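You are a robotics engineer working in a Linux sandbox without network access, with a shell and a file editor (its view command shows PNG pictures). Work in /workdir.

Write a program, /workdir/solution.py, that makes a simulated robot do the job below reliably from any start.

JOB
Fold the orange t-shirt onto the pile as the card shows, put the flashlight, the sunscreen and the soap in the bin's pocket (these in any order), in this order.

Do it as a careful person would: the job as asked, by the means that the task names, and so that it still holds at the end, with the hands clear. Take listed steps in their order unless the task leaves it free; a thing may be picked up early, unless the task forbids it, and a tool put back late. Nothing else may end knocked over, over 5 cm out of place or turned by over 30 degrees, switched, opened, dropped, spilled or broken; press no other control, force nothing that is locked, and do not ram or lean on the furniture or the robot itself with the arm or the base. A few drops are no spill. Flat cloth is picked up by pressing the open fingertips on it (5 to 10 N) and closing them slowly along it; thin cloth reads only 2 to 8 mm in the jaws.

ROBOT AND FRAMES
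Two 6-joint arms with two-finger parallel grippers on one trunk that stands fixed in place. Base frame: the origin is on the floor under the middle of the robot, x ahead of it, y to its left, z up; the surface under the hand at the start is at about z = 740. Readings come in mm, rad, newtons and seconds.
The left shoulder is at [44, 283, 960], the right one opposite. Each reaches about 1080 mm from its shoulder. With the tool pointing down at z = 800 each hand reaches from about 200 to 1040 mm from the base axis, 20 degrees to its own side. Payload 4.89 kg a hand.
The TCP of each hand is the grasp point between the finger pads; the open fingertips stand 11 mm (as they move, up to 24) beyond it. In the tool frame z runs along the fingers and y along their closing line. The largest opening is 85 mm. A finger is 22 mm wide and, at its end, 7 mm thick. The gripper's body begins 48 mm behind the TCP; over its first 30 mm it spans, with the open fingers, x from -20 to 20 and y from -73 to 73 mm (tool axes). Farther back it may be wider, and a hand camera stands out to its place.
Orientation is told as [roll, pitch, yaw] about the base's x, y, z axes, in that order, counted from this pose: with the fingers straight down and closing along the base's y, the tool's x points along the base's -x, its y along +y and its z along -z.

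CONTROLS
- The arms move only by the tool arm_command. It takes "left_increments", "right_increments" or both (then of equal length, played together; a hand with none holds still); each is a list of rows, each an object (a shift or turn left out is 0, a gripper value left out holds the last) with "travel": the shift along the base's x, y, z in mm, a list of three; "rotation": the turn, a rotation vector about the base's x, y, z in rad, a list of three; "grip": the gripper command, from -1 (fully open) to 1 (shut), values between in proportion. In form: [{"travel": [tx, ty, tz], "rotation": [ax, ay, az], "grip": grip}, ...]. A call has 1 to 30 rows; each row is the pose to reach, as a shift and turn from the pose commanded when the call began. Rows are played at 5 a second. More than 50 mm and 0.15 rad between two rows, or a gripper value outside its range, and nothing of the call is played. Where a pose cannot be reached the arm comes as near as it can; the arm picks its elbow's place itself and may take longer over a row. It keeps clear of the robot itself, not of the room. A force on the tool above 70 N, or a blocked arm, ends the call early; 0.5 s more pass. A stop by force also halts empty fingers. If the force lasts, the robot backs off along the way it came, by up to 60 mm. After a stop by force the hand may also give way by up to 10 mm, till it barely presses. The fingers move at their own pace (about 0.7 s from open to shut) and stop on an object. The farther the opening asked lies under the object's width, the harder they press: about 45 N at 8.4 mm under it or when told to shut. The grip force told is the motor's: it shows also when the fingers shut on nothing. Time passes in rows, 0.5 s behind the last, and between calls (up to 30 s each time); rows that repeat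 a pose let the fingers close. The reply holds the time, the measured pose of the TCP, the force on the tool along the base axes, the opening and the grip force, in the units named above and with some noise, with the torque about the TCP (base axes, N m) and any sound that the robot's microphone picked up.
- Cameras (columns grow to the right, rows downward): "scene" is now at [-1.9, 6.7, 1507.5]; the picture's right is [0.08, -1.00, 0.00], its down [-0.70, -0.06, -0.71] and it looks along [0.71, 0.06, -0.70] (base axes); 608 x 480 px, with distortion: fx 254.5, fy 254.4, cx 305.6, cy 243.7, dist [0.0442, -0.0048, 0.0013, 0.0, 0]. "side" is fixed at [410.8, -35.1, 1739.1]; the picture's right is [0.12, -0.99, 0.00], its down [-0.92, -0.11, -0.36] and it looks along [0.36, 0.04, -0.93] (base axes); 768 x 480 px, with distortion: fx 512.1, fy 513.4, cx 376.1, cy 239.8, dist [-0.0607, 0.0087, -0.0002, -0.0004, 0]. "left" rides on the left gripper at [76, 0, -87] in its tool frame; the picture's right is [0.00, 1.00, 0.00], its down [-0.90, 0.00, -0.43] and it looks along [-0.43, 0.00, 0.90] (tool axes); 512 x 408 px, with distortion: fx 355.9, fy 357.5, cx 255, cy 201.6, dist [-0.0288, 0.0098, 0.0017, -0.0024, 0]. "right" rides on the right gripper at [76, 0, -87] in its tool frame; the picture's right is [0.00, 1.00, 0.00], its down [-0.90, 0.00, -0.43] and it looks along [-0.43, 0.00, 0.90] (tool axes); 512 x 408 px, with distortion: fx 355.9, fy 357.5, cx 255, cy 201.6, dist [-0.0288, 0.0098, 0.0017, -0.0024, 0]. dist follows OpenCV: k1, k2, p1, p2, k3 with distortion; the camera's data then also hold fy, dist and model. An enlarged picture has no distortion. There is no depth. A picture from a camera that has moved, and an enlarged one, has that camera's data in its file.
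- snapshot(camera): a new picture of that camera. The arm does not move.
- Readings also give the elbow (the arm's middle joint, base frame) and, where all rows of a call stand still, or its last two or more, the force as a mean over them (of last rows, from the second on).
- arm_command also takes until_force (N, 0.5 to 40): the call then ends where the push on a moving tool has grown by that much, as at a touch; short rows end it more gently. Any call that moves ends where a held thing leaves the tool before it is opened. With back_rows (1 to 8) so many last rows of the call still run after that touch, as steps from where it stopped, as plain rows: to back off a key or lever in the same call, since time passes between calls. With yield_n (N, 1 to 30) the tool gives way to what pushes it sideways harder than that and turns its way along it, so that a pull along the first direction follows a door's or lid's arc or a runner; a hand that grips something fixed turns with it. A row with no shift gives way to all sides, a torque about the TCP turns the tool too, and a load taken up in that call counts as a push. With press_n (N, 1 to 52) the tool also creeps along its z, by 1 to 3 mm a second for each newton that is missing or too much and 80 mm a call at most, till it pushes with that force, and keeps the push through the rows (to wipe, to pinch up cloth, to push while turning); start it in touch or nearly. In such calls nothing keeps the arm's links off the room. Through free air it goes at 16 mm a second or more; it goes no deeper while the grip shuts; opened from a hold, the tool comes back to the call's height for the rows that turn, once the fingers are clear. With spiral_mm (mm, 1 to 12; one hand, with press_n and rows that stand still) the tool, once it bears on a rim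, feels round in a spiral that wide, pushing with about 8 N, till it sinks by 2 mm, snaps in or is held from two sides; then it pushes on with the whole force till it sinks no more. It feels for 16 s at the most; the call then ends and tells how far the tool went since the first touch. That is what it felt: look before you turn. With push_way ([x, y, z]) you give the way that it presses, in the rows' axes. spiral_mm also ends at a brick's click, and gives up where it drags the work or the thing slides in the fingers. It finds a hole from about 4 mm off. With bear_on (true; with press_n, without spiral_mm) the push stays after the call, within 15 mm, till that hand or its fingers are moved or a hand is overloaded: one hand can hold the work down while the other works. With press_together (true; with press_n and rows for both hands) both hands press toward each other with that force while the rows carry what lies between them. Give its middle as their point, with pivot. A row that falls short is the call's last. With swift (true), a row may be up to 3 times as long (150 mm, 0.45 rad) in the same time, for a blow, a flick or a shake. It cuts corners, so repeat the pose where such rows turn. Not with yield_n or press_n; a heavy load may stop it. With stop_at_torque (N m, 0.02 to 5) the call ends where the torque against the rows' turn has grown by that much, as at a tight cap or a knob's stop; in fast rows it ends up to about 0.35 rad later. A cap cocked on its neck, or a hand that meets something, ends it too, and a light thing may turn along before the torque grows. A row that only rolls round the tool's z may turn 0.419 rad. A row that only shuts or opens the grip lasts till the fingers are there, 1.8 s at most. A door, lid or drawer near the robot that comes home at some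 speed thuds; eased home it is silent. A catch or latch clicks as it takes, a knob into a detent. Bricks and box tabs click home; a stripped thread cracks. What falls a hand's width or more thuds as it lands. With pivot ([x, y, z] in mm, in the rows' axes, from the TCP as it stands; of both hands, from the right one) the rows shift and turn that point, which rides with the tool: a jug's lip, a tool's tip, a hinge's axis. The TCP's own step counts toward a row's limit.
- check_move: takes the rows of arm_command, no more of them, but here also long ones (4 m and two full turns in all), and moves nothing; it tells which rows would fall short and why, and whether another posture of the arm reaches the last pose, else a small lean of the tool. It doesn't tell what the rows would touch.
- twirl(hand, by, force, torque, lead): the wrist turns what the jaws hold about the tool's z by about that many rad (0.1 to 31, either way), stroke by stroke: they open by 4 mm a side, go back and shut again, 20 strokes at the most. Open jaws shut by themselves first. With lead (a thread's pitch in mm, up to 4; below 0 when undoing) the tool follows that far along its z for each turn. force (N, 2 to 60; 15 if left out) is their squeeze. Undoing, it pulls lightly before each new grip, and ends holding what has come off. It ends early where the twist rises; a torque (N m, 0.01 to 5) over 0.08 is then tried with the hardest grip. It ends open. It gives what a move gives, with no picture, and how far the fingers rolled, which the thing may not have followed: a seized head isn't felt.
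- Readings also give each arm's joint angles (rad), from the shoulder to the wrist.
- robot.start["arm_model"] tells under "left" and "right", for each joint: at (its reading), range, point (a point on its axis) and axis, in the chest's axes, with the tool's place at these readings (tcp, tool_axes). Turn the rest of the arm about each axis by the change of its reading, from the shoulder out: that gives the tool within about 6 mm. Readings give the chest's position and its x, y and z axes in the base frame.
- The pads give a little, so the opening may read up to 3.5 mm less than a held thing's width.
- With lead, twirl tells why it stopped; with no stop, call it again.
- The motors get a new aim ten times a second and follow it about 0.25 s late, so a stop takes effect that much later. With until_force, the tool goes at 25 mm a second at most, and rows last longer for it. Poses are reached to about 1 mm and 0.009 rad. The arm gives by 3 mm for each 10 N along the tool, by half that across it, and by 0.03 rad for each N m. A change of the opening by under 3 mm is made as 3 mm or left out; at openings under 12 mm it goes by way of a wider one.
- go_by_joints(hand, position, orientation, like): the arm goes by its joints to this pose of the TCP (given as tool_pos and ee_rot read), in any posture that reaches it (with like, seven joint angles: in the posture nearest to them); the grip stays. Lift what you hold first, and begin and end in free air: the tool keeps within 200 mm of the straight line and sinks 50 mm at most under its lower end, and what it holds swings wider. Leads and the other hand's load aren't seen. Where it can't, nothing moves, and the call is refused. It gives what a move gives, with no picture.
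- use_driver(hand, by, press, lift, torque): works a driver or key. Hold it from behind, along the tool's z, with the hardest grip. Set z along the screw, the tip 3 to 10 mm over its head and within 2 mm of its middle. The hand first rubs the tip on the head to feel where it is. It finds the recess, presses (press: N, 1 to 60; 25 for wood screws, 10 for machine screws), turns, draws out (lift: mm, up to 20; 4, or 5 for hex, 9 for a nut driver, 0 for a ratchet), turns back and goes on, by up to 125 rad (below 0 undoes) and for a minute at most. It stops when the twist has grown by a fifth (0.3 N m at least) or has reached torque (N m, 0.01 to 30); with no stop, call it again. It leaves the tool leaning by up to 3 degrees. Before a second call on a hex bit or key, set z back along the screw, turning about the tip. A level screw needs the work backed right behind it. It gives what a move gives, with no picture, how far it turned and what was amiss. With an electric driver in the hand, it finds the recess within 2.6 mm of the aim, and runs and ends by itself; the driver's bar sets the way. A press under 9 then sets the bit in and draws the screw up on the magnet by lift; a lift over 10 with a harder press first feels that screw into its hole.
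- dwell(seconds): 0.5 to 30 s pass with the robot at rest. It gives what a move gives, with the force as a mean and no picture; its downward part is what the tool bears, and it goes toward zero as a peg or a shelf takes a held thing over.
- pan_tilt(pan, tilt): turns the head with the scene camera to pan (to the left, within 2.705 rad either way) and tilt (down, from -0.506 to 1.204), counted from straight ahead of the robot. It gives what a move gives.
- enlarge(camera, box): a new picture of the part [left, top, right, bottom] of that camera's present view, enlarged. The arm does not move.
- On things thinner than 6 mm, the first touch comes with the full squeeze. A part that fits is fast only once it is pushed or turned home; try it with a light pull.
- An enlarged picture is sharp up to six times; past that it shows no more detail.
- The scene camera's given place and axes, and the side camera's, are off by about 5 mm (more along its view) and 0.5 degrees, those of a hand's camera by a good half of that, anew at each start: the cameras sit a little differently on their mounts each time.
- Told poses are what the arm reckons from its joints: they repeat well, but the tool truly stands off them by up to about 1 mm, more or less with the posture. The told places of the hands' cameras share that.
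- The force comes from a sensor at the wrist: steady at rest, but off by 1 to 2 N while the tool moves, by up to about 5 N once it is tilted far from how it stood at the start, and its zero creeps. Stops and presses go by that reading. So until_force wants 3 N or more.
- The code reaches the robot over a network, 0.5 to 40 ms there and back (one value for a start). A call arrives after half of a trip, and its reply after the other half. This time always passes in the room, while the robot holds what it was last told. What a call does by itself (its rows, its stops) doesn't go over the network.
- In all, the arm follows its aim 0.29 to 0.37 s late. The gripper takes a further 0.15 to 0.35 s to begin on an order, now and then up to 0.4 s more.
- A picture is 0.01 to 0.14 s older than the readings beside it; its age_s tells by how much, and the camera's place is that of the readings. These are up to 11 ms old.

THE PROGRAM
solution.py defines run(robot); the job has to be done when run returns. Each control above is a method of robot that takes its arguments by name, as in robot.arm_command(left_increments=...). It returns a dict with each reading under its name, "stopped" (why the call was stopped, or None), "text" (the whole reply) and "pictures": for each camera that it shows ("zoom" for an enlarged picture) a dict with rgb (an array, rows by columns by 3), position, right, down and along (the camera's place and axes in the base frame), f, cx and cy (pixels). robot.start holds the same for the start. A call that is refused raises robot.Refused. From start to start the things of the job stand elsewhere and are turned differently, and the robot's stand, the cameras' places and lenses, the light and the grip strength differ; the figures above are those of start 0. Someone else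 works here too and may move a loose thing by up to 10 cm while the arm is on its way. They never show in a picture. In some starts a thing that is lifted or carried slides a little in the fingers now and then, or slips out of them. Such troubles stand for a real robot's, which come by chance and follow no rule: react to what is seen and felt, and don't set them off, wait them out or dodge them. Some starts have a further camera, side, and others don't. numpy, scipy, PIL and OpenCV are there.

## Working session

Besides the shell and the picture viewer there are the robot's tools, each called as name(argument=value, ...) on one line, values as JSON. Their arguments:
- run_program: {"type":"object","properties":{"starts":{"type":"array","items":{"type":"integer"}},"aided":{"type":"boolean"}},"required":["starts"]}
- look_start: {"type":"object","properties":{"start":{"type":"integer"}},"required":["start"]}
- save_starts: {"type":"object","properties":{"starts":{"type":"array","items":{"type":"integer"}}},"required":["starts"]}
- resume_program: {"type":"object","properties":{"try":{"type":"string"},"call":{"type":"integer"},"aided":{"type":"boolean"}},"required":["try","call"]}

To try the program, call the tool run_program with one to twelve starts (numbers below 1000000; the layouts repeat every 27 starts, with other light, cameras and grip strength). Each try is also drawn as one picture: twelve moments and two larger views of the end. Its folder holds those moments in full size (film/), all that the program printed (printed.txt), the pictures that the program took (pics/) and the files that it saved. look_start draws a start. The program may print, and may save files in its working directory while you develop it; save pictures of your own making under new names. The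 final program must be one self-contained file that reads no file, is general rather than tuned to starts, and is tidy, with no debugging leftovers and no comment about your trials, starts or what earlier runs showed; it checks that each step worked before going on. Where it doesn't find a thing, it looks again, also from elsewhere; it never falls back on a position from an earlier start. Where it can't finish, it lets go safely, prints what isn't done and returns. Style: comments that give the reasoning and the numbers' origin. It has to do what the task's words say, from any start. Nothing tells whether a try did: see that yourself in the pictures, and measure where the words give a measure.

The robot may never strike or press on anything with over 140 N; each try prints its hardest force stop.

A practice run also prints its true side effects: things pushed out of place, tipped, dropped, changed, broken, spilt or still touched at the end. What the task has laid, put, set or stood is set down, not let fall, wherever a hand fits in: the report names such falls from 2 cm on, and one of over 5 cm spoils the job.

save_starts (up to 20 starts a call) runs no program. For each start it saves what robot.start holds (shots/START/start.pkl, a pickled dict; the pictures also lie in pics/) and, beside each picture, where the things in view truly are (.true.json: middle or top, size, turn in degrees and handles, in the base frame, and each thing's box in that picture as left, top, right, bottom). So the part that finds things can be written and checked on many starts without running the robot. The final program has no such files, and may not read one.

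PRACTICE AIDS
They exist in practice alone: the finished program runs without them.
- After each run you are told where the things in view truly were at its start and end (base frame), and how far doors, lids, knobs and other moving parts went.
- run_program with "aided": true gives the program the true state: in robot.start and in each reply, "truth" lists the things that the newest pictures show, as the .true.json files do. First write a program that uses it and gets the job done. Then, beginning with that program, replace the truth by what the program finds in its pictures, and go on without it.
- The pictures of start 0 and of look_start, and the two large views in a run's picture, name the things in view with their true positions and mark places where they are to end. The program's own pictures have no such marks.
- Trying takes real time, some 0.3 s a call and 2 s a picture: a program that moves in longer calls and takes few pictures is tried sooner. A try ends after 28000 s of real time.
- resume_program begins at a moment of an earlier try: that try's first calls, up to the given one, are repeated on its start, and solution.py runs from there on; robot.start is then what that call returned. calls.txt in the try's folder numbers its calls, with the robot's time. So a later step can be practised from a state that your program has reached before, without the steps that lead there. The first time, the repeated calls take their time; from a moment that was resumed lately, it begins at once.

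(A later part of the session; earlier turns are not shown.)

```bash
cd /workdir/dev; cat p3_work.py
```

```text
# ----------------------------------------------------------------------------------------------
# The work place and the moves that handle cloth
# ----------------------------------------------------------------------------------------------

FREE = vec(235.0, 270.0)          # the middle of the free part of the table, left of the bin


class Work:
    def __init__(self, robot):
        self.arms = Arms(robot)
        self.bin = self.pile = None
        self.bulk = {}        # for a hand that holds cloth: the way it leaves the fingers, counted from the yaw

    def survey(self):
        """Finds the table, the bin and the pile, and sets the table's frame."""
        arms = self.arms
        view = View(arms.robot.start["pictures"]["scene"], arms)
        for pan in (0.0, 0.5, -0.5, 1.0, -1.0, None):
            outline = find_pile(view, (-200, -1200), (1300, 1200))
            if outline is not None:
                break
            if pan is None:
                raise Trouble("the pile is nowhere to be seen")
            self.travel({})
            arms.call("pan_tilt", pan=pan, tilt=0.75)
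            view = arms.picture("scene")
        pile = Box.around(outline).middle
        yaw, gap, _ = find_edge(view, pile, angle(pile) + np.radians(np.arange(-40, 40, 1.0)),
                                np.arange(220, 450, 3.0), (-250, 450))
        _, right, _ = find_edge(view, pile, [yaw + np.pi / 2], np.arange(250, 600, 3.0), (-250, 250))
        # The head sees the lower edge of the table's front, which seems 22 mm nearer.
        gap -= 22
        arms.set_frame(arms.to_base([*(pile - gap * heading(yaw) + 160 * perp(heading(yaw))), 0]), yaw)
        arms.wall = TABLE_WIDTH - right - 160
        self.travel({"left": [self.rise("left", 330), self.view_pose("left", (170, 300))],
                     "right": [self.rise("right", 330), self.view_pose("right", (250, -230), 520)]})
        yaw, gap, _ = find_edge(arms.picture("left"), vec(200, 250), np.radians(np.arange(-2, 2.1, 0.25)),
                                np.arange(160, 240, 1.5), (-250, 250))
        for target, height in (((250, -230), 520), ((250, -160), 620), ((170, -200), 620)):
            view = self.look(target, height, "right")
            outline = find_pile(view)
            box = outline is not None and find_bin(view, Box.around(outline).middle)
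            if box:
                break
        else:
            raise Trouble("the bin is nowhere to be seen")
        origin = vec(200, 250) - gap * heading(yaw)
        origin += perp(heading(yaw)) * np.max((box.corners - origin) @ perp(heading(yaw)))
        self.set_bin(Box((box.middle - origin) @ turn2(yaw), box.yaw - yaw, BIN))
        arms.wall -= origin[1]
        arms.set_frame(arms.to_base([*origin, 0]), arms.yaw + yaw)

    def set_bin(self, box):
        """The pile lies in the middle of the bin's large compartment."""
        self.bin, self.pile = box, Box(box.place((53, 0)), box.yaw, PILE)

    def view_pose(self, hand, target, height=620.0, yaw=0.0):
        """A pose from which the hand's camera has the target amid the part of its picture that the
        fingers leave free: that lies 0.34 rad ahead of the tool's axis."""
        for tilt in np.arange(0.06, 0.9, 0.06):
            for way in (0, 0.3, -0.3, 0.6, -0.6, 0.9, -0.9):
                pose = Pose((0, 0, 0), yaw + way, tilt * heading(yaw + way))
                camera = vec(*(target - height * np.tan(tilt + 0.34) * heading(pose.yaw)), height)
                pose.at = camera - pose.axes @ (CAMERA - (0, 0, TIP))
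                if self.arms.reaches(hand, pose.at, pose.yaw, pose.lean):
                    return pose
        raise Trouble("the %s camera cannot see %s" % (hand, target))

    def rise(self, hand, z=130.0):
        """The waypoint that takes a low hand straight up, clear of everything on the table."""
        now = self.arms.aim[hand]
        return self.arms.nearest(hand, now.to(z=max(z, now.at[2])).at, now.yaw, 1.45, np.linalg.norm(now.lean))

    def rest_pose(self, hand):
        """High up in front of its own shoulder, out of the other arm's way."""
        arms = self.arms
        return arms.nearest(hand, (*(arms.foot[hand] + 520 * arms.ahead)[:2], 400), angle(arms.ahead))

    def travel(self, paths):
        """Moves empty hands. One that has no path and holds nothing goes to rest meanwhile."""
        for hand in HANDS:
            if hand not in paths and hand not in self.bulk and dist(self.arms.aim[hand].at, self.rest_pose(hand).at) > 20:
                paths[hand] = [self.rise(hand), self.rest_pose(hand)]
        if paths:
            self.arms.travel(paths)

    def look(self, target, height=620.0, hand="left", yaw=0.0):
        """A view of the target by this hand's camera, with its fingers open."""
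        pose = self.view_pose(hand, vec(*target), height, yaw)
        if dist(self.arms.aim[hand].at, pose.at) > 5:
            self.travel({hand: [(self.rise(hand), 85.0), pose, pose]})
        return self.arms.picture(hand)

    def clear_of_bin(self, pose, opening):
        """Whether the fingers and the camera stay off the bin's rim."""
        points = pose.hull(opening)
        return not np.any((self.bin.clearance(points) < 6) & (points[:, 2] < RIM + 14))

    def pinch_pose(self, hand, place, yaw, opening, slack=0.6, height=0.0):
        """The pose that sets both fingertips on the table round this place, with a yaw near the one
        asked or its reverse, or None. The hand leans only about the line between its fingertips,
        so that both touch."""
        arms = self.arms
        if place[0] < 6:
            return None
        turn, flip, tilt = (a.ravel() for a in np.meshgrid(
            np.linspace(-slack, slack, 13), np.arange(-2, 3) * np.pi, np.arange(-0.8, 0.81, 0.05)))
        yaws = yaw + turn + flip
        way = heading(yaws).T
        # A leaning finger touches with its rear corner, 11 mm from its middle.
        at = np.column_stack([place + way * np.clip(40 * tilt, -8, 8)[:, None], height + 11 * np.abs(np.sin(tilt))])
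        lean = way * tilt[:, None]
        good = arms.reaches(hand, at, yaws, lean) & arms.reaches(hand, at + (0, 0, 70), yaws, lean)
        cost = 1.5 * np.abs(tilt) + np.abs(turn) + 0.1 * np.abs(yaws - angle(place - arms.foot[hand][:2]))
        for k in [k for k in np.argsort(cost) if good[k]][:150]:
            pose = Pose(at[k], yaws[k], lean[k])
            if self.clear_of_bin(pose, opening) and (OTHER[hand] not in self.bulk
                                                     or min(arms.room(hand, pose.moved(dz=dz)) for dz in (0, 70)) > 0):
                return pose
        return None

    def touch(self, hand, pose, deeper):
        """Goes down from over this pose till the fingers bear on something. Returns the pose that
        presses a little deeper: the arm gives 0.3 mm for each newton."""
        if not self.arms.go(hand, pose.moved(dz=-14), until_force=4):
            raise Trouble("the fingers met nothing")
        return self.arms.aim[hand].moved(dz=-deeper)

    def pinch(self, poses, opening, inward, above=12.0, deeper=1.3):
        """Presses the open fingertips of each hand on the cloth, with about 6 N, and shuts them
        along it. inward is the way from there into the cloth."""
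        arms = self.arms
        self.travel({h: [(self.rise(h, 70), opening), (pose.moved(dz=70), opening), (pose.moved(dz=above), opening, 200)]
                     for h, pose in poses.items()})
        pressed = {h: self.touch(h, pose, deeper) for h, pose in poses.items()}
        # The fingers grow longer as they shut, and the hand rises with them.
        arms.play({h: [(pose.moved(dz=0.8 * (TIP - tip_length(opening))), 0.0)] for h, pose in pressed.items()})
        for hand, pose in poses.items():
            self.bulk[hand] = angle(inward) - pose.yaw
        self.check_hold()

    def tip_pose(self, hand, tip, inward):
        return self.pinch_pose(hand, tip + 17 * inward, angle(inward), 40.0, 1.2)

    def pinch_tip(self, hand, tip, inward, above=12.0):
        pose = self.tip_pose(hand, tip, inward)
        if pose is None:
            raise Trouble("the %s hand cannot get at the shirt" % hand)
        self.pinch({hand: pose}, 40.0, inward, above)

    def check_hold(self):
        # Cloth reads 1.7 mm or more in the jaws, and empty jaws 0.
        for hand in self.bulk:
            if self.arms.opening(hand) < 0.8:
                raise Trouble("the %s hand has no hold of the shirt" % hand)

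    def carry(self, waypoints, speed):
        """Moves the hands that hold the cloth. Each waypoint gives a pose for each of them."""
        stopped = self.arms.move({h: [point[h] for point in waypoints] for h in waypoints[0]}, speed)
        if stopped:
            raise Trouble("the move was stopped: %s" % stopped)
        self.check_hold()

    def let_go(self, hands, away=(0.0, 0.0)):
        """Opens just enough to free the cloth, and fully once the fingers have drawn off it."""
        arms = self.arms
        arms.move({h: [(arms.aim[h], 26.0), (arms.aim[h].moved(*away, 20), 26.0), (arms.aim[h].moved(*away, 45), 50.0)]
                   for h in hands})
        for hand in hands:
            self.bulk.pop(hand, None)

    def yaw_for(self, hand, way):
        """The yaw at which the held cloth leaves the fingers towards this heading."""
        plane = angle(self.arms.aim[hand].at - self.arms.foot[hand])
        return plane + np.clip(wrap(way - self.bulk[hand] - plane), -2.5, 2.5)

    def press_paths(self, hand, places, yaws, slack, height):
        """Lists of poses that keep both open fingertips on the cloth along these places, with these
        yaws or their reverse, give or take slack; the most upright first."""
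        turn, flip, tilt = (a.ravel() for a in np.meshgrid(
            np.linspace(-slack, slack, 21), np.arange(-3, 4) * np.pi, np.arange(-0.8, 0.81, 0.1)))
        yaws = yaws + (turn + flip)[:, None]
        lean = tilt[:, None, None] * np.moveaxis(heading(yaws), 0, -1)
        z = height + 11 * np.abs(np.sin(tilt)) - (TIP - tip_length(85.0)) * np.cos(tilt)
        at = np.concatenate([np.broadcast_to(places, lean.shape), np.broadcast_to(z[:, None, None], (*yaws.shape, 1))], -1)
        good = (self.arms.reaches(hand, at, yaws, lean) & self.arms.reaches(hand, at + (0, 0, 65), yaws, lean)).all(1)
        cost = np.abs(tilt) + 0.2 * np.abs(turn) + 0.05 * np.abs(yaws.mean(1) + 0.5 * SIDE[hand])
        paths = ([Pose(*pose) for pose in zip(at[k], yaws[k], lean[k])] for k in np.argsort(cost) if good[k])
        return list(itertools.islice((path for path in paths if self.clear_of_bin(path[-1], 85.0)), 120))

    def slide(self, frames, spots=((0, 0),), slack=np.pi / 2, height=0.0):
        """Slides the cloth from the first of these frames through the others. The open fingertips
        press on it at one or two spots of the frame, side by side across it give or take slack. Cloth
        holds on the pads and on itself better than on what it lies on, so it follows as one piece.
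        Returns False, without moving, if the hands cannot go that way."""
        arms = self.arms
        steps = [a.towards(b, s) for a, b in zip(frames, frames[1:]) for s in np.linspace(0, 1, 5)]
        yaws = np.array([step.yaw for step in steps])

        def ways(hand, spot):
            return self.press_paths(hand, [step.place(spot) for step in steps], yaws, slack, height)

        if len(spots) == 2:
            options = ({"right": right, "left": left}
                       for right, left in itertools.product(ways("right", spots[0])[:16], ways("left", spots[1])[::2])
                       if all(arms.room("left", left[k].moved(dz=a), right[k].moved(dz=b)) > 8
                              for k, a, b in ((0, 22, 0), (0, 0, 0), (0, 65, 65), (-1, 0, 0))))
        else:
            options = ({hand: path} for hand in HANDS for path in ways(hand, spots[0]))
        paths = next(options, None)
        if paths is None:
            return False
        self.travel({h: [(self.rise(h), 85.0), path[0].moved(dz=65), (path[0].moved(dz=22), 85.0, 200)]
                     for h, path in paths.items()})
        for hand, path in paths.items():
            dz = self.touch(hand, path[0], 2.2).at[2] - path[0].at[2]
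            paths[hand] = [pose.moved(dz=dz) for pose in (*path, path[-1], path[-1].moved(dz=40))]
        arms.move(paths, 130)
        return True

    def find_shirt(self):
        """The shirt, wherever it lies: seen whole if that can be."""
        seen = []
        for hand, target in (("left", FREE), ("right", self.pile.middle), ("left", (80, 100))):
            try:
                seen.append(Cloth(self.look(target, hand=hand), 10))
            except Trouble:
                continue
            if seen[-1].whole:
                break
        if not seen:
            raise Trouble("the shirt is nowhere to be seen")
        return max(seen, key=lambda cloth: cloth.area)

    def fetch(self):
        """Lifts the shirt from wherever it lies, so that it falls open, and lays it on the free part
        of the table. A folded shirt's open end is its far one, as a rule."""
        inner = self.find_shirt().inner(22)[::25]
        for hand, place in itertools.product(HANDS, inner[np.argsort(-inner[:, 0])]):
            height = (PILE_TOP + 8) * (self.pile.clearance(place) < -10)
            # Seen from the front, what lies on the pile seems some 20 mm farther off.
            pose = self.pinch_pose(hand, place - (0.4 * height, 0), 0.0, 40.0, 1.2, height)
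            if pose:
                self.pinch({hand: pose}, 40.0, vec(-1, 0), above=35)
                return self.put_down()
        raise Trouble("no hand can get at the shirt")

    def put_down(self):
        """Lays down whatever the hands hold of the shirt on the free part of the table."""
        arms = self.arms
        holding = [hand for hand in self.bulk if arms.opening(hand) > 0.8]
        keep = ["left"] if "left" in holding else holding
        if set(self.bulk) - set(keep):
            self.let_go(set(self.bulk) - set(keep))
        for hand in keep:
            self.travel({})
            yaw = arms.aim[hand].yaw
            path = [self.rise(hand, 300), *[arms.nearest(hand, (x, FREE[1], z), yaw) for x, z in ((200, 480), (330, 50))]]
            arms.go(hand, *path, speed=BRISK)
            self.let_go([hand])

    def recover(self):
        """After a mishap, frees the hands: gently if that can be."""
        try:
            self.put_down()
        except Trouble:
            self.let_go(list(self.bulk) or HANDS)
```

```bash
cd /workdir/dev; cat p4_shirt.py
```

```text
# ----------------------------------------------------------------------------------------------
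# The shirt
# ----------------------------------------------------------------------------------------------

HALF_FOLDED = 92.0                # the side folds lie this far from the shirt's middle
HOLD = 124.0                      # between two hands on the edge of the folded shirt
PATIENCE = 1300.0                 # seconds after which the shirt is given up; an attempt takes 250
LANE = 130.0                      # y of the shirt's middle where both hands work on it, next to the bin
P = dict(pitch=0.3, dip=0.35, splay=0.75, sweep1=42.0, z1=30.0, sweep2=45.0, z2=42.0, gain=1.0, over=42.0, over2=58.0, short=39.0, back=55.0, under=-60.0, shift=12.0, lane=122.0)


class Folding(Work):
    def hang(self, place, span, line=np.pi / 2, lean=0.0, inward=0.0):
        """Poses of two hands that hold corners of the shirt span apart along the heading line, the
        right one at this place or as near it as both arms reach. The cloth leaves each hand
        towards the other, turned by inward towards the far side."""
        arms = self.arms
        yaws = {"right": self.yaw_for("right", line - inward), "left": self.yaw_for("left", line - np.pi + inward)}
        for back in range(0, 300, 10):
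            right = vec(*place) - (back * np.sign(place[0]), 0, 0)
            places = {"right": right, "left": right + (*(span * heading(line)), 0)}
            poses = arms.poses(places, yaws, {h: lean * unit((places[h] - arms.foot[h])[:2]) for h in HANDS})
            if poses:
                return poses
        raise Trouble("the arms cannot hold the shirt there")

    def lifted(self):
        return {h: self.rise(h, self.arms.aim[h].at[2] + 90) for h in HANDS}

    def first_tip(self, cloth):
        """Where to take the shirt first. A shoulder is best: the point farthest from it is then a
        corner of the hem. On a heap, the tip that sticks out most is the best guess."""
        frame = cloth.lie()
        if frame:
            # The left shoulder of a shirt that lies face down brings the print towards the robot.
            score = -np.linalg.norm(cloth.outline - frame.place((428, -72 if cloth.print_shows else 72)), axis=1)
        else:
            score = (np.linalg.norm(cloth.outline - cloth.points.mean(0), axis=1)
                     - 0.3 * np.maximum(cloth.outline[:, 0] - 330, 0) - np.maximum(70 - self.bin.clearance(cloth.outline), 0))
        return cloth.tip(score - 3 * np.maximum(25 - cloth.outline[:, 0], 0))

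    def take_lowest(self):
        """Hangs the shirt from the left hand, and takes its lowest point with the right one."""
        arms = self.arms
        # It is 490 mm long then. That point lands where the right hand reaches well, and the rest is
        # laid out from there in a line.
        land, way = vec(40, 40), unit(vec(0.45, 0.9))
        now, yaw = arms.aim["left"], self.yaw_for("left", angle(-way))
        path = [arms.nearest("left", (*(land + s * way), z), yaw, 0.9)
                for s, z in ((0, 490), (0, 490), (40, 450), (170, 330), (310, 200), (440, 60))]
        up = arms.nearest("left", (*(0.7 * now.at[:2] + 0.3 * land), 300), now.yaw)
        self.travel({})
        self.carry([{"left": pose} for pose in (up, *path)], BRISK)
        for further in (vec(75, 35, 0), vec(65, 25, 0), vec(65, 10, 0), None):
            cloth = Cloth(self.look((130, 120), 430, "right", 0.6))
            tip, inward = cloth.tip(np.linalg.norm(cloth.outline - arms.aim["left"].at[:2], axis=1))
            if further is None or tip[0] > 10 and self.bin.clearance(tip) > 25 and self.tip_pose("right", tip, inward):
                return self.pinch_tip("right", tip, inward)
            # The point lies at the bin or over the table's edge.
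            self.carry([{"left": arms.nearest("left", arms.aim["left"].at + further, yaw)}] * 2, 150)

    def lay_diagonal(self):
        """Lays the shirt, which hangs between both hands, down away from the robot, so that what hung
        lowest lies nearest. The left hand lets go. Returns a frame from the right hand along that line."""
        arms = self.arms
        span, line = dist(arms.aim["left"].at, arms.aim["right"].at) + 10, 1.35
        path = [self.hang((x, 40, z), span, line, lean) for x, z, lean in
                ((50, 290, 0.2), (50, 290, 0.2), (90, 220, 0.3), (170, 140, 0.5), (250, 70, 0.7))]
        self.carry([self.lifted(), *[self.hang((100, 20, 340), span)] * 3], BRISK)
        self.carry(path, 300)
        self.carry([{"left": arms.aim["left"].moved(dx=30, dz=-45)}], 225)
        self.let_go(["left"])
        return Box(arms.aim["right"].at[:2], line)

    def take_hem(self):
        """Gets a corner of the hem into each hand."""
        tip = self.first_tip(self.find_shirt())
        if not self.tip_pose("left", *tip):
            self.fetch()
            tip = self.first_tip(self.find_shirt())
        for _ in range(4):
            self.pinch_tip("left", *tip, above=30)
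            self.take_lowest()
            frame = self.lay_diagonal()
            cloth = Cloth(self.look((230, 320), 640))
            along, depth = frame.local(cloth.outline).T
            # Folded along a diagonal the shirt is a triangle, whose apex is nearer to the hem's end of it.
            if depth.max() > 150 and along[np.argmax(depth)] < 0.48 * along.max():
                return self.pinch_tip("left", *cloth.tip(depth - 0.42 * along))
            # So the left hand had the hem, and the collar lies 0.38 rad off the diagonal from there. The
            # shoulder that is needed is on one side of it or the other, by the face that is up.
            bearing = np.arctan2(depth, along.max() - along) - (0.27 if cloth.print_shows else 0.49)
            tip = cloth.tip(-along - 2000 * np.abs(bearing) - 3 * np.maximum(25 - cloth.outline[:, 0], 0))
            self.carry([{"right": self.arms.aim["right"].to(z=35)}], 225)
            self.let_go(["right"])
        raise Trouble("the hem is not to be found")

    def lay_out(self):
        """Lays the shirt, which both hands hold by the hem, flat on the table with the hem nearest."""
        arms = self.arms
        span = 255.0          # the hem, less the corners in the fingers and a little slack
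        self.carry([self.lifted(), *[self.hang((100, 70, 470), span - 10, lean=0.3, inward=0.8)] * 4], BRISK)
        # The collar lands far off; the hands then sink and draw back, so that the cloth is pulled
        # smooth as it settles. The hem ends up hanging over the table's edge.
        far = self.hang((320, 50, 430), span, 1.3, inward=0.8)
        x = far["right"].at[0]
        self.carry([far] * 5, 225)
        self.carry([self.hang((max(x - back, -110), y, z), span, line, inward=0.8) for back, y, z, line in
                    ((5, 52, 385, 1.3), (40, 60, 345, 1.33), (130, 76, 255, 1.42), (230, 82, 160, 1.5),
                     (320, 82, 80, 1.57), (390, 82, 15, 1.57))], 225)
        self.let_go(HANDS)
        # Towed by the collar, all of it comes on the table, whose edge combs the hem out. It trails
        # straight only if it is towed by its middle line.
        cloth = Cloth(self.look((230, 230)))
        collar = cloth.body([-0.25, -0.05], start=120)[0].place((NECK - 22, 0))
        inner = cloth.inner(10)
        start = inner[np.argmin(np.linalg.norm(inner - collar, axis=1))]
        # The sleeve and the fingers beside it need 270 mm next to the bin. The shirt ends up a little
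        # aslant, which leaves its hem nearer to the right arm.
        y = max(245, 270 - self.bin.clearance((340, 0))) + 20
        if not any(self.slide([Box(start), Box((x, y), 0.1)], slack=0.1) for x in (450, 438, 425)):
            raise Trouble("no hand can tow the shirt")

    def spread(self):
        """Spreads the shirt face down. Returns how it then looks, and its frame."""
        self.take_hem()
        for _ in range(3):
            self.lay_out()
            cloth = Cloth(self.look(FREE))
            rough = cloth.lie()
            if cloth.print_shows or not rough or abs(rough.yaw) > 0.6:
                raise Trouble("the shirt does not lie face down with its hem nearest")
            frame, inside = cloth.body([-0.2, 0.0, 0.2])
            # A hem's corner that is turned in does no harm, as the sides are to be folded anyway. A
            # shoulder that is narrower than 120 mm has its sleeve tucked under it.
            kept = np.abs(SEAMS[:, 1]) < HALF_FOLDED
            if (np.mean(np.abs(inside) < 15) > 0.82 and np.mean(np.abs(inside[kept]) < 22) > 0.85
                    and all(cloth.edge(frame, vec(0, side), 375) > 120 for side in (1, -1))):
                return cloth, frame
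            for hand in HANDS:
                self.pinch_tip(hand, *cloth.tip(cloth.outline @ heading(frame.yaw + SIDE[hand] * 0.75 * np.pi)))
        raise Trouble("the shirt does not lie flat")

    def plan_turn(self, moves, frame, skew):
        """moves: hand -> the places from and to which it is to turn the side of the cloth. The first
        of them pinches with a yaw that is off by skew, and comes square on the way. Returns the poses
        of the pinch and of the way from there, or None if the hands cannot do that."""
        arms = self.arms
        skews = dict(zip(moves, (skew, 0.0)))
        poses = {h: self.pinch_pose(h, start, frame.yaw + skews[h], 30.0, 0.3) for h, (start, _) in moves.items()}
        if None in poses.values():
            return None
        plan = [arms.poses({h: pose.at for h, pose in poses.items()}, {h: pose.yaw for h, pose in poses.items()},
                           {h: pose.lean for h, pose in poses.items()}, True)]
        for step in zip(*[arc(dist(*move), 11.0) for move in moves.values()]):
            if plan[-1]:
                places = {h: vec(*(poses[h].at[:2] + s * (end - start)), z) for (h, (start, end)), (s, z) in zip(moves.items(), step)}
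                plan.append(arms.poses(places, {h: poses[h].yaw - step[0][0] * skews[h] for h in moves},
                                       {h: pose.lean for h, pose in plan[-1].items()}))
        return plan if plan[-1] and max(np.linalg.norm(pose.lean) for pose in plan[-1].values()) < 0.9 else None

    def turn_in(self, moves, frame):
        """Turns the side of the cloth over at one or two points, each given as the places from and
        to. Returns False, without moving, if the hands cannot do that. At the hem's left corner the
        right hand reaches farther if it pinches along the corner's diagonal."""
        ways = ([(("right", "left"), 0.0), (("left", "right"), 0.0), (("right", "left"), 0.55)] if len(moves) == 2
                else [(("left",), 0.0), (("right",), 0.0)])
        for hands, skew in ways:
            plan = self.plan_turn(dict(zip(hands, moves)), frame, skew)
            if plan:
                inward = unit(moves[0][1] - moves[0][0])
                self.pinch(plan[0], 30.0, inward)
                self.carry(plan[1:], 150)
                self.let_go(hands, 6 * inward)
                return True
        return False

    def fold_side(self, cloth, frame, side):
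        """Turns in what lies beyond the fold's line on this side. Returns whether there was any."""
        def move(along, shift=0.0):
            out = cloth.edge(frame, vec(0, side), along) - 14
            return frame.place((along, side * out)), frame.place((along + shift, side * min(2 * HALF_FOLDED - out, out - 25)))

        stations = np.arange(16, 410, 8.0)
        out = np.array([cloth.edge(frame, vec(0, side), along) for along in stations]) - HALF_FOLDED
        sleeve = np.argmax(out - 0.8 * np.maximum(np.abs(stations - 305) - 10, 0))
        try:
            if out[0] > 30 and out[sleeve] > 30:
                if not self.turn_in([move(stations[0]), move(stations[sleeve])], frame):
                    # With one hand, the hem's corner goes first and folds on a slant, 20 mm up the
                    # shirt, so that it does not drag the sleeve; the sleeve then straightens the fold.
                    self.turn_in([move(stations[0], P['shift'])], frame)
                    self.turn_in([move(stations[sleeve], 8)], frame)
            elif out.max() > 14:
                self.turn_in([move(stations[np.argmax(ndimage.uniform_filter1d(np.maximum(out, 0), 3))])], frame)
        except Trouble as trouble:
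            print("folding a side:", trouble)
            self.let_go(list(self.bulk))
        return out.max() > 14

    def fold_in(self, cloth, frame, sides):
        """Folds these sides till nothing is left beyond their lines. Returns how the shirt then looks."""
        for _ in range(5):
            if not any(self.fold_side(cloth, frame, side) for side in sides):
                return cloth
            cloth = Cloth(self.look(frame.place((LENGTH / 2, 0))), 5)
        raise Trouble("the sides will not stay in")

    def shift(self, frame, goal, spots, right=HALF_BODY):
        """Slides the flat shirt from one frame to another, if the hands can. Returns how it then looks,
        and its frame."""
        self.slide([frame, goal], spots)
        cloth = Cloth(self.look(goal.place((LENGTH / 2, HALF_BODY - right))), 5)
        frame, inside = cloth.body([frame.yaw, goal.yaw], right)
        if np.mean(np.abs(inside) < 20) < 0.8:
            raise Trouble("the shirt has lost its shape")
        return cloth, frame

    def fold_sides(self, cloth, frame):
        """Folds the sides and sleeves in. Returns the strip that is left."""
        # The fingers need 30 mm between the right sleeve and the bin.
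        room = self.bin.clearance(cloth.outline).min()
        if room < 24:
            cloth, frame = self.shift(frame, Box(frame.middle + (0, 8), frame.yaw + (42 - room) / 330), [(310, 0)])
        self.fold_in(cloth, frame, [-1])
        # That makes room to slide the shirt towards the bin, where both hands reach its left side.
        cloth, frame = self.shift(frame, Box((22, P['lane'])), [(44, -60), (330, -20)], HALF_FOLDED)
        strip = Box.around(self.fold_in(cloth, frame, [1, -1]).outline, frame.yaw)
        if np.any(np.abs(strip.size - (LENGTH, PILE[1])) > (22, 20)):
            raise Trouble("with its sides in, the shirt measures %s" % strip.size.round())
        return strip

    def overhang(self, box, over, turn, spot, height):
        """Slides the cloth, turning it by this much, till its near end juts out over the table's
        edge. Returns how it then looks, and its rectangle as if that end did not droop."""
        length = box.size[0]
        for _ in range(3):
            goal = Box((length / 2 - over, LANE + 15 * bool(turn)), box.yaw + turn - wrap(box.yaw + turn, np.pi))
            # While it turns, its corners need 150 mm all round. A hand that has to lean cannot turn.
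            clear = Box((170, 165), box.yaw)
            way = [box, clear, Box(clear.middle, goal.yaw), goal] if turn else [box, goal]
            if not any(all(self.slide(leg, [spot], height=height) for leg in legs) for legs in ([way], [way[:2], way[1:]])):
                break
            cloth = Cloth(self.look(goal.middle, 340 + 0.55 * length), 8)
            box, turn = Box.around(cloth.outline), 0.0
            box = Box(box.place(((box.size[0] - length) / 2, 0)), box.yaw, (length, box.size[1]))
            if abs(length / 2 - box.middle[0] - over) < 10 and abs(box.yaw) < 0.1:
                return cloth, box
        raise Trouble("the shirt will not slide to the table's edge")

    def pair(self, place, z, way, pitch, dip=0.0, lead=0.0):
        """Poses of both hands at the corners of an end of the folded shirt, which leaves them along
        the heading way and falls by pitch. The fingers lie in the cloth's plane and point inward,
        which keeps the wrists apart and off the trunk. The left hand leads the right one by the vector
        lead. A place out of reach is drawn in."""
        along = vec(*(np.cos(pitch) * heading(way)), -np.sin(pitch))
        left = vec(*perp(heading(way)), 0)
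        ideal = {}
        for hand in HANDS:
            out = SIDE[hand] * np.cos(dip) * left + np.sin(dip) * np.cross(along, left)
            fingers, closing = np.cos(P["splay"]) * along - np.sin(P["splay"]) * out, np.cross(out, along)
            ideal[hand] = Pose.of(vec(0, 0, 0), np.column_stack([np.cross(closing, fingers), closing, fingers]),
                                  way + SIDE[hand] * np.pi / 2)
        for back in range(0, 100, 6):
            poses = self.arms.poses({h: vec(place[0] - back, place[1], z) + SIDE[h] * (HOLD * left + lead) / 2 for h in HANDS},
                                    {h: ideal[h].yaw for h in HANDS}, {h: ideal[h].lean for h in HANDS})
            if poses:
                return poses
        raise Trouble("the arms cannot hold the shirt at %s" % place.round())

    def bite(self, end, way):
        """Takes the overhanging end with both hands, one finger under it and one over it: unlike a
        pinch, that gets all layers. way is the heading of the cloth. Returns how deep they hold."""
        # The corners of the lower fingers reach 8 mm beyond their tips, and keep 5 mm off the table.
        depth = -13 - end[0] - HOLD / 2 * abs(np.sin(way))

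        def lower_tips(along, z, opening, pitch=P["pitch"]):
            place = end + along * heading(way)
            poses = self.pair(place + 0.22 * opening * heading(way), z + 0.4 * opening, way, pitch, P["dip"])
            for hand, pose in poses.items():
                tip = pose.axes @ (0, opening / 2 * SIDE[hand], tip_length(opening) - TIP)
                pose.at = vec(*(place + SIDE[hand] * HOLD / 2 * perp(heading(way))), z) - tip
            return poses

        # The lower fingers come down beyond the end, go under it and lift it level. The hands sink
        # as they shut, so that those fingers stay where they are.
        above = lower_tips(-18, 80, 85.0, 0.9)
        self.travel({h: [(self.rise(h), 85.0), above[h]] for h in HANDS})
        steps = [(lower_tips(along, z, opening), opening, speed) for along, z, opening, speed in
                 ((-22, P['under'], 85.0, 200), (depth - 4, P['under'], 85.0, 200), (depth - 2, -28, 72.0, 80), (depth - 1, -14, 56.0, 40),
                  (depth, -4, 40.0, 25), (depth, 2, 24.0, 25))]
        if self.arms.move({h: [(poses[h], opening, speed) for poses, opening, speed in steps] for h in HANDS}):
            raise Trouble("the hands met something at the table's edge")
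        self.arms.move({h: [(self.arms.aim[h], 0.0)] for h in HANDS})
        self.bulk = {h: way - self.arms.aim[h].yaw for h in HANDS}
        self.check_hold()
        return depth

    def lay_end(self, place, z, way, sweep):
        """Lets go of a bitten end. It stands up between the fingers, and the near ones tip it over."""
        arms = self.arms
        path = [self.pair(place + ahead * heading(way), z + dz, way, 1.8) for ahead, dz in ((sweep, 6), (sweep + 6, 50))]
        arms.move({h: [(arms.aim[h], 26.0), (path[0][h], 26.0, 120), path[1][h]] for h in HANDS})
        self.bulk = {}

    def fold_in_half(self, strip):
        """Folds the hem up to the shoulders. Returns the packet."""
        cloth, strip = self.overhang(strip, P["over"], 0.0, (-70, 0), 0.0)
        way, ahead, length = strip.yaw, heading(strip.yaw), strip.size[0]
        sides = [cloth.edge(strip, vec(0, side), P["over"] + 15 - length / 2) for side in (1, -1)]
        hem = strip.place((-length / 2, (sides[0] - sides[1]) / 2))
        depth = self.bite(hem, way)
        hem += depth * ahead
        # The hem is to end 12 mm short of the collar's points; it slides on as it is let go.
        short = P["short"] + depth
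        reach = length - short - depth

        # The right hand may not reach the shoulders; the strip is then drawn back as far as is needed.
        def within_reach(pull):
            place = hem + (reach + P["sweep1"] + 5 - pull) * ahead + (0, 20 - HOLD / 2)
            return self.arms.leaning("right", (*place, 24), -np.pi / 2, 0.85)

        start = hem - next((pull for pull in range(0, 150, 10) if within_reach(pull)), 150) * ahead
        rising = [self.pair(start + s * reach * ahead, max(z, 50), way, 1.1) for s, z in arc(reach, 20.0)[1:4]]
        self.carry([self.pair(hem - 10 * ahead, 35, way, 0.8), self.pair(start + 15 * ahead, 50, way, 1.1), *rising], 200)

        # Any slack at one hand has turned the strip on the way. With the hem upright, both hand
        # cameras see where the collar has come to lie.
        frame = Box(start + reach / 2 * ahead, way)
        top = frame.place(np.mean([self.collar_end(self.arms.picture(h), frame) for h in HANDS], 0))
        way = angle(top - start)
        goal = top - short * heading(way)
        self.carry([self.pair(frame.middle + (2 * s - 1) * (goal - frame.middle), z, way, 0.6 + 1.3 * s)
                    for s, z in arc(reach, P["z1"])[4:]], 200)
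        self.lay_end(goal, P["z1"], way, P["sweep1"])
        packet = Box.around(Cloth(self.look(goal - 60 * ahead, 450), 10).outline, way)
        if np.any(np.abs(packet.size - PILE) > 22):
            raise Trouble("the folded shirt measures %s" % packet.size.round())
        return packet

    @staticmethod
    def collar_end(view, frame):
        """The middle of the strip's far end, in a frame on the line along which it is being folded.
        The upright half hides what lies within 90 mm of that line."""
        plan = Plan(view, frame.middle - 330, frame.middle + 330, 5.0)
        local = frame.local(plan.xy)
        mask = largest(opened(plan.sample(Tints(view.rgb).orange.astype(np.float32)) > 0.5) & (local[..., 0] > 90))
        if mask.sum() < 1000:
            raise Trouble("the collar is not in view")
        along, across = local[mask].T
        end = along.max()
        return end, np.percentile(across[(along < end - 35) & (along > end - 75)], (1, 99)).mean()

    def lay_on_pile(self, packet):
        """Lays the packet on the pile, turned over. It is carried by its open end: hung from its
        fold, the sides would unroll."""
        outline = find_pile(self.look(self.pile.middle, 450))
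        if outline is None:
            raise Trouble("the pile is not in view")
        self.pile = pile = Box(Box.around(outline).middle, Box.around(outline, self.bin.yaw).yaw, PILE)
        packet = self.overhang(packet, P["over2"], np.pi, (0, 0), 10.0)[1]
        length, way = packet.size[0], packet.yaw
        hanging = length - self.bite(packet.place((-length / 2, 0)), way)
        # Up round its fold, over to the pile's near edge, and down round the fold again.
        fold = packet.place((length / 2, 0))
        path = [self.pair(fold - hanging * np.cos(a) * heading(way), hanging * np.sin(a) + lift, way, a + 0.1)
                for a, lift in ((0.6, 10), (1.0, 15), (1.4, 85))]
        self.carry(path, 200)
        ahead, x = heading(pile.yaw), -length / 2 - P["back"]
        self.carry([self.pair(pile.place((x + 12, 0)), PILE_TOP + hanging + 110, pile.yaw, np.pi / 2)] * 4, 200)
        # The fingers may have bitten unevenly. Only the head's camera sees the fold while they hold.
        aside, slope = hanging_fold(self.arms.close_up((*pile.middle, PILE_TOP)), pile, x + 12)
        # Levelling the fold turns the far end askew and swings the fold aside, so the errors are shared.
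        lead = -0.3 * HOLD * np.clip(slope, -0.25, 0.25)
        near = pile.place((x, -0.7 * aside - 0.4 * lead - 1))

        def holding(place, z, along):
            return self.pair(place, PILE_TOP + z, pile.yaw, 1.5 + 0.4 * along, lead=lead * unit((*(along * ahead), 1 - along)))

        # Centred on the pile, its fold lies this far back; 3 mm more are seen, as the fold is round.
        goal = (PILE[0] - length) / 2 + 3
        # Any lower, the hands would press it on the pile, and that would slide along with it.
        height = P["z2"]
        for _ in range(3):
            # It is laid short, with the fold hanging over the pile's edge, and then towed on, which
            # also draws it flat.
            self.carry([holding(near + 12 * ahead, hanging + 45, 0.0)] * 2, 200)
            self.carry([holding(near + hanging * along * ahead, height + (hanging - height) * up, along)
                        for along, up in ((0.06, 1.02), (0.3, 0.84), (0.62, 0.58), (0.87, 0.24), (1, 0))], 150)
            tow = 0.0
            for _ in range(5):
                behind = fold_setback(self.arms.close_up((*pile.middle, PILE_TOP)), pile) - goal
                if behind > -4 or tow > 45:
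                    break
                # A fold that droops seems farther out than it is.
                tow += min(-behind, 4 - 0.6 * behind)
                self.carry([holding(near + (hanging + tow) * ahead, height, 1.0)] * 2, 60)
            if behind < 8:
                return self.lay_end(near + (hanging + tow) * ahead, PILE_TOP + height, pile.yaw, P["sweep2"])
            near -= (behind + 8 - tow) * ahead
            self.carry([holding(near + 0.6 * hanging * ahead, 0.75 * hanging, 0.5)], 150)
        raise Trouble("the shirt will not lie on the pile's edge")

    def is_neat(self):
        """Whether the shirt lies on the pile as the job asks: its size and edges within 25 mm of the
        pile's, less 4 mm for what the pictures may miss, and nothing over 15 mm beyond them."""
        views = [self.look(self.pile.middle, height, "left", yaw) for height, yaw in ((450, 0.0), (300, -0.9), (300, 0.5))]
        cloth = Cloth(views[0], PILE_TOP + 12)
        outline = self.pile.local(cloth.outline)
        out = np.array([-outline.min(0), outline.max(0)]) - PILE / 2
        # The fold and the sides are straight, so that their middles count too.
        middles = [cloth.edge(self.pile, way, 0.0) - half for way, half in
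                   ((vec(-1, 0), PILE[0] / 2), (vec(0, 1), PILE[1] / 2), (vec(0, -1), PILE[1] / 2))]
        # With the collar on top and at the far end, the print lies 30 mm short of the middle.
        if not cloth.print_shows or dist(self.pile.local(cloth.print.mean(0)), (-30, 0)) > 35:
            return False
        usual, top = np.percentile(relief(views, self.pile), (50, 95))
        return out.max() <= 15 and max(-min(out.min(), *middles), np.abs(out.sum(0)).max(), top - usual) <= 21

    def fold_shirt(self):
        """Folds the shirt onto the pile, from the beginning again if a step fails or the result is not
        neat. Returns whether it is neat in the end."""
        folded = False
        for _ in range(25):
            try:
                if folded:
                    self.fetch()
                folded = False
                strip = self.fold_sides(*self.spread())
                folded = True
                self.lay_on_pile(self.fold_in_half(strip))
                if self.is_neat():
                    return True
                # Late in the day, a near miss is better than what another attempt may leave.
                if self.arms.reply["t"] > 0.6 * PATIENCE:
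                    break
                print("the shirt on the pile is not neat enough; folding it again")
            except Trouble as trouble:
                print("%s; starting again" % trouble)
                folded = folded and not self.bulk
                self.recover()
            if self.arms.reply["t"] > PATIENCE:
                break
        return False


def arc(length, end_height):
    """The path on which an edge is turned over onto a place length away: the part of the way, and
    the height. It is flatter than a half circle, so that the cloth under it is never pulled."""
    return [((1 - np.cos(a)) / 2, end_height * (1 - np.cos(a)) / 2 + 0.4 * length * np.sin(a))
            for a in np.linspace(0, np.pi, 9)[1:]]
```

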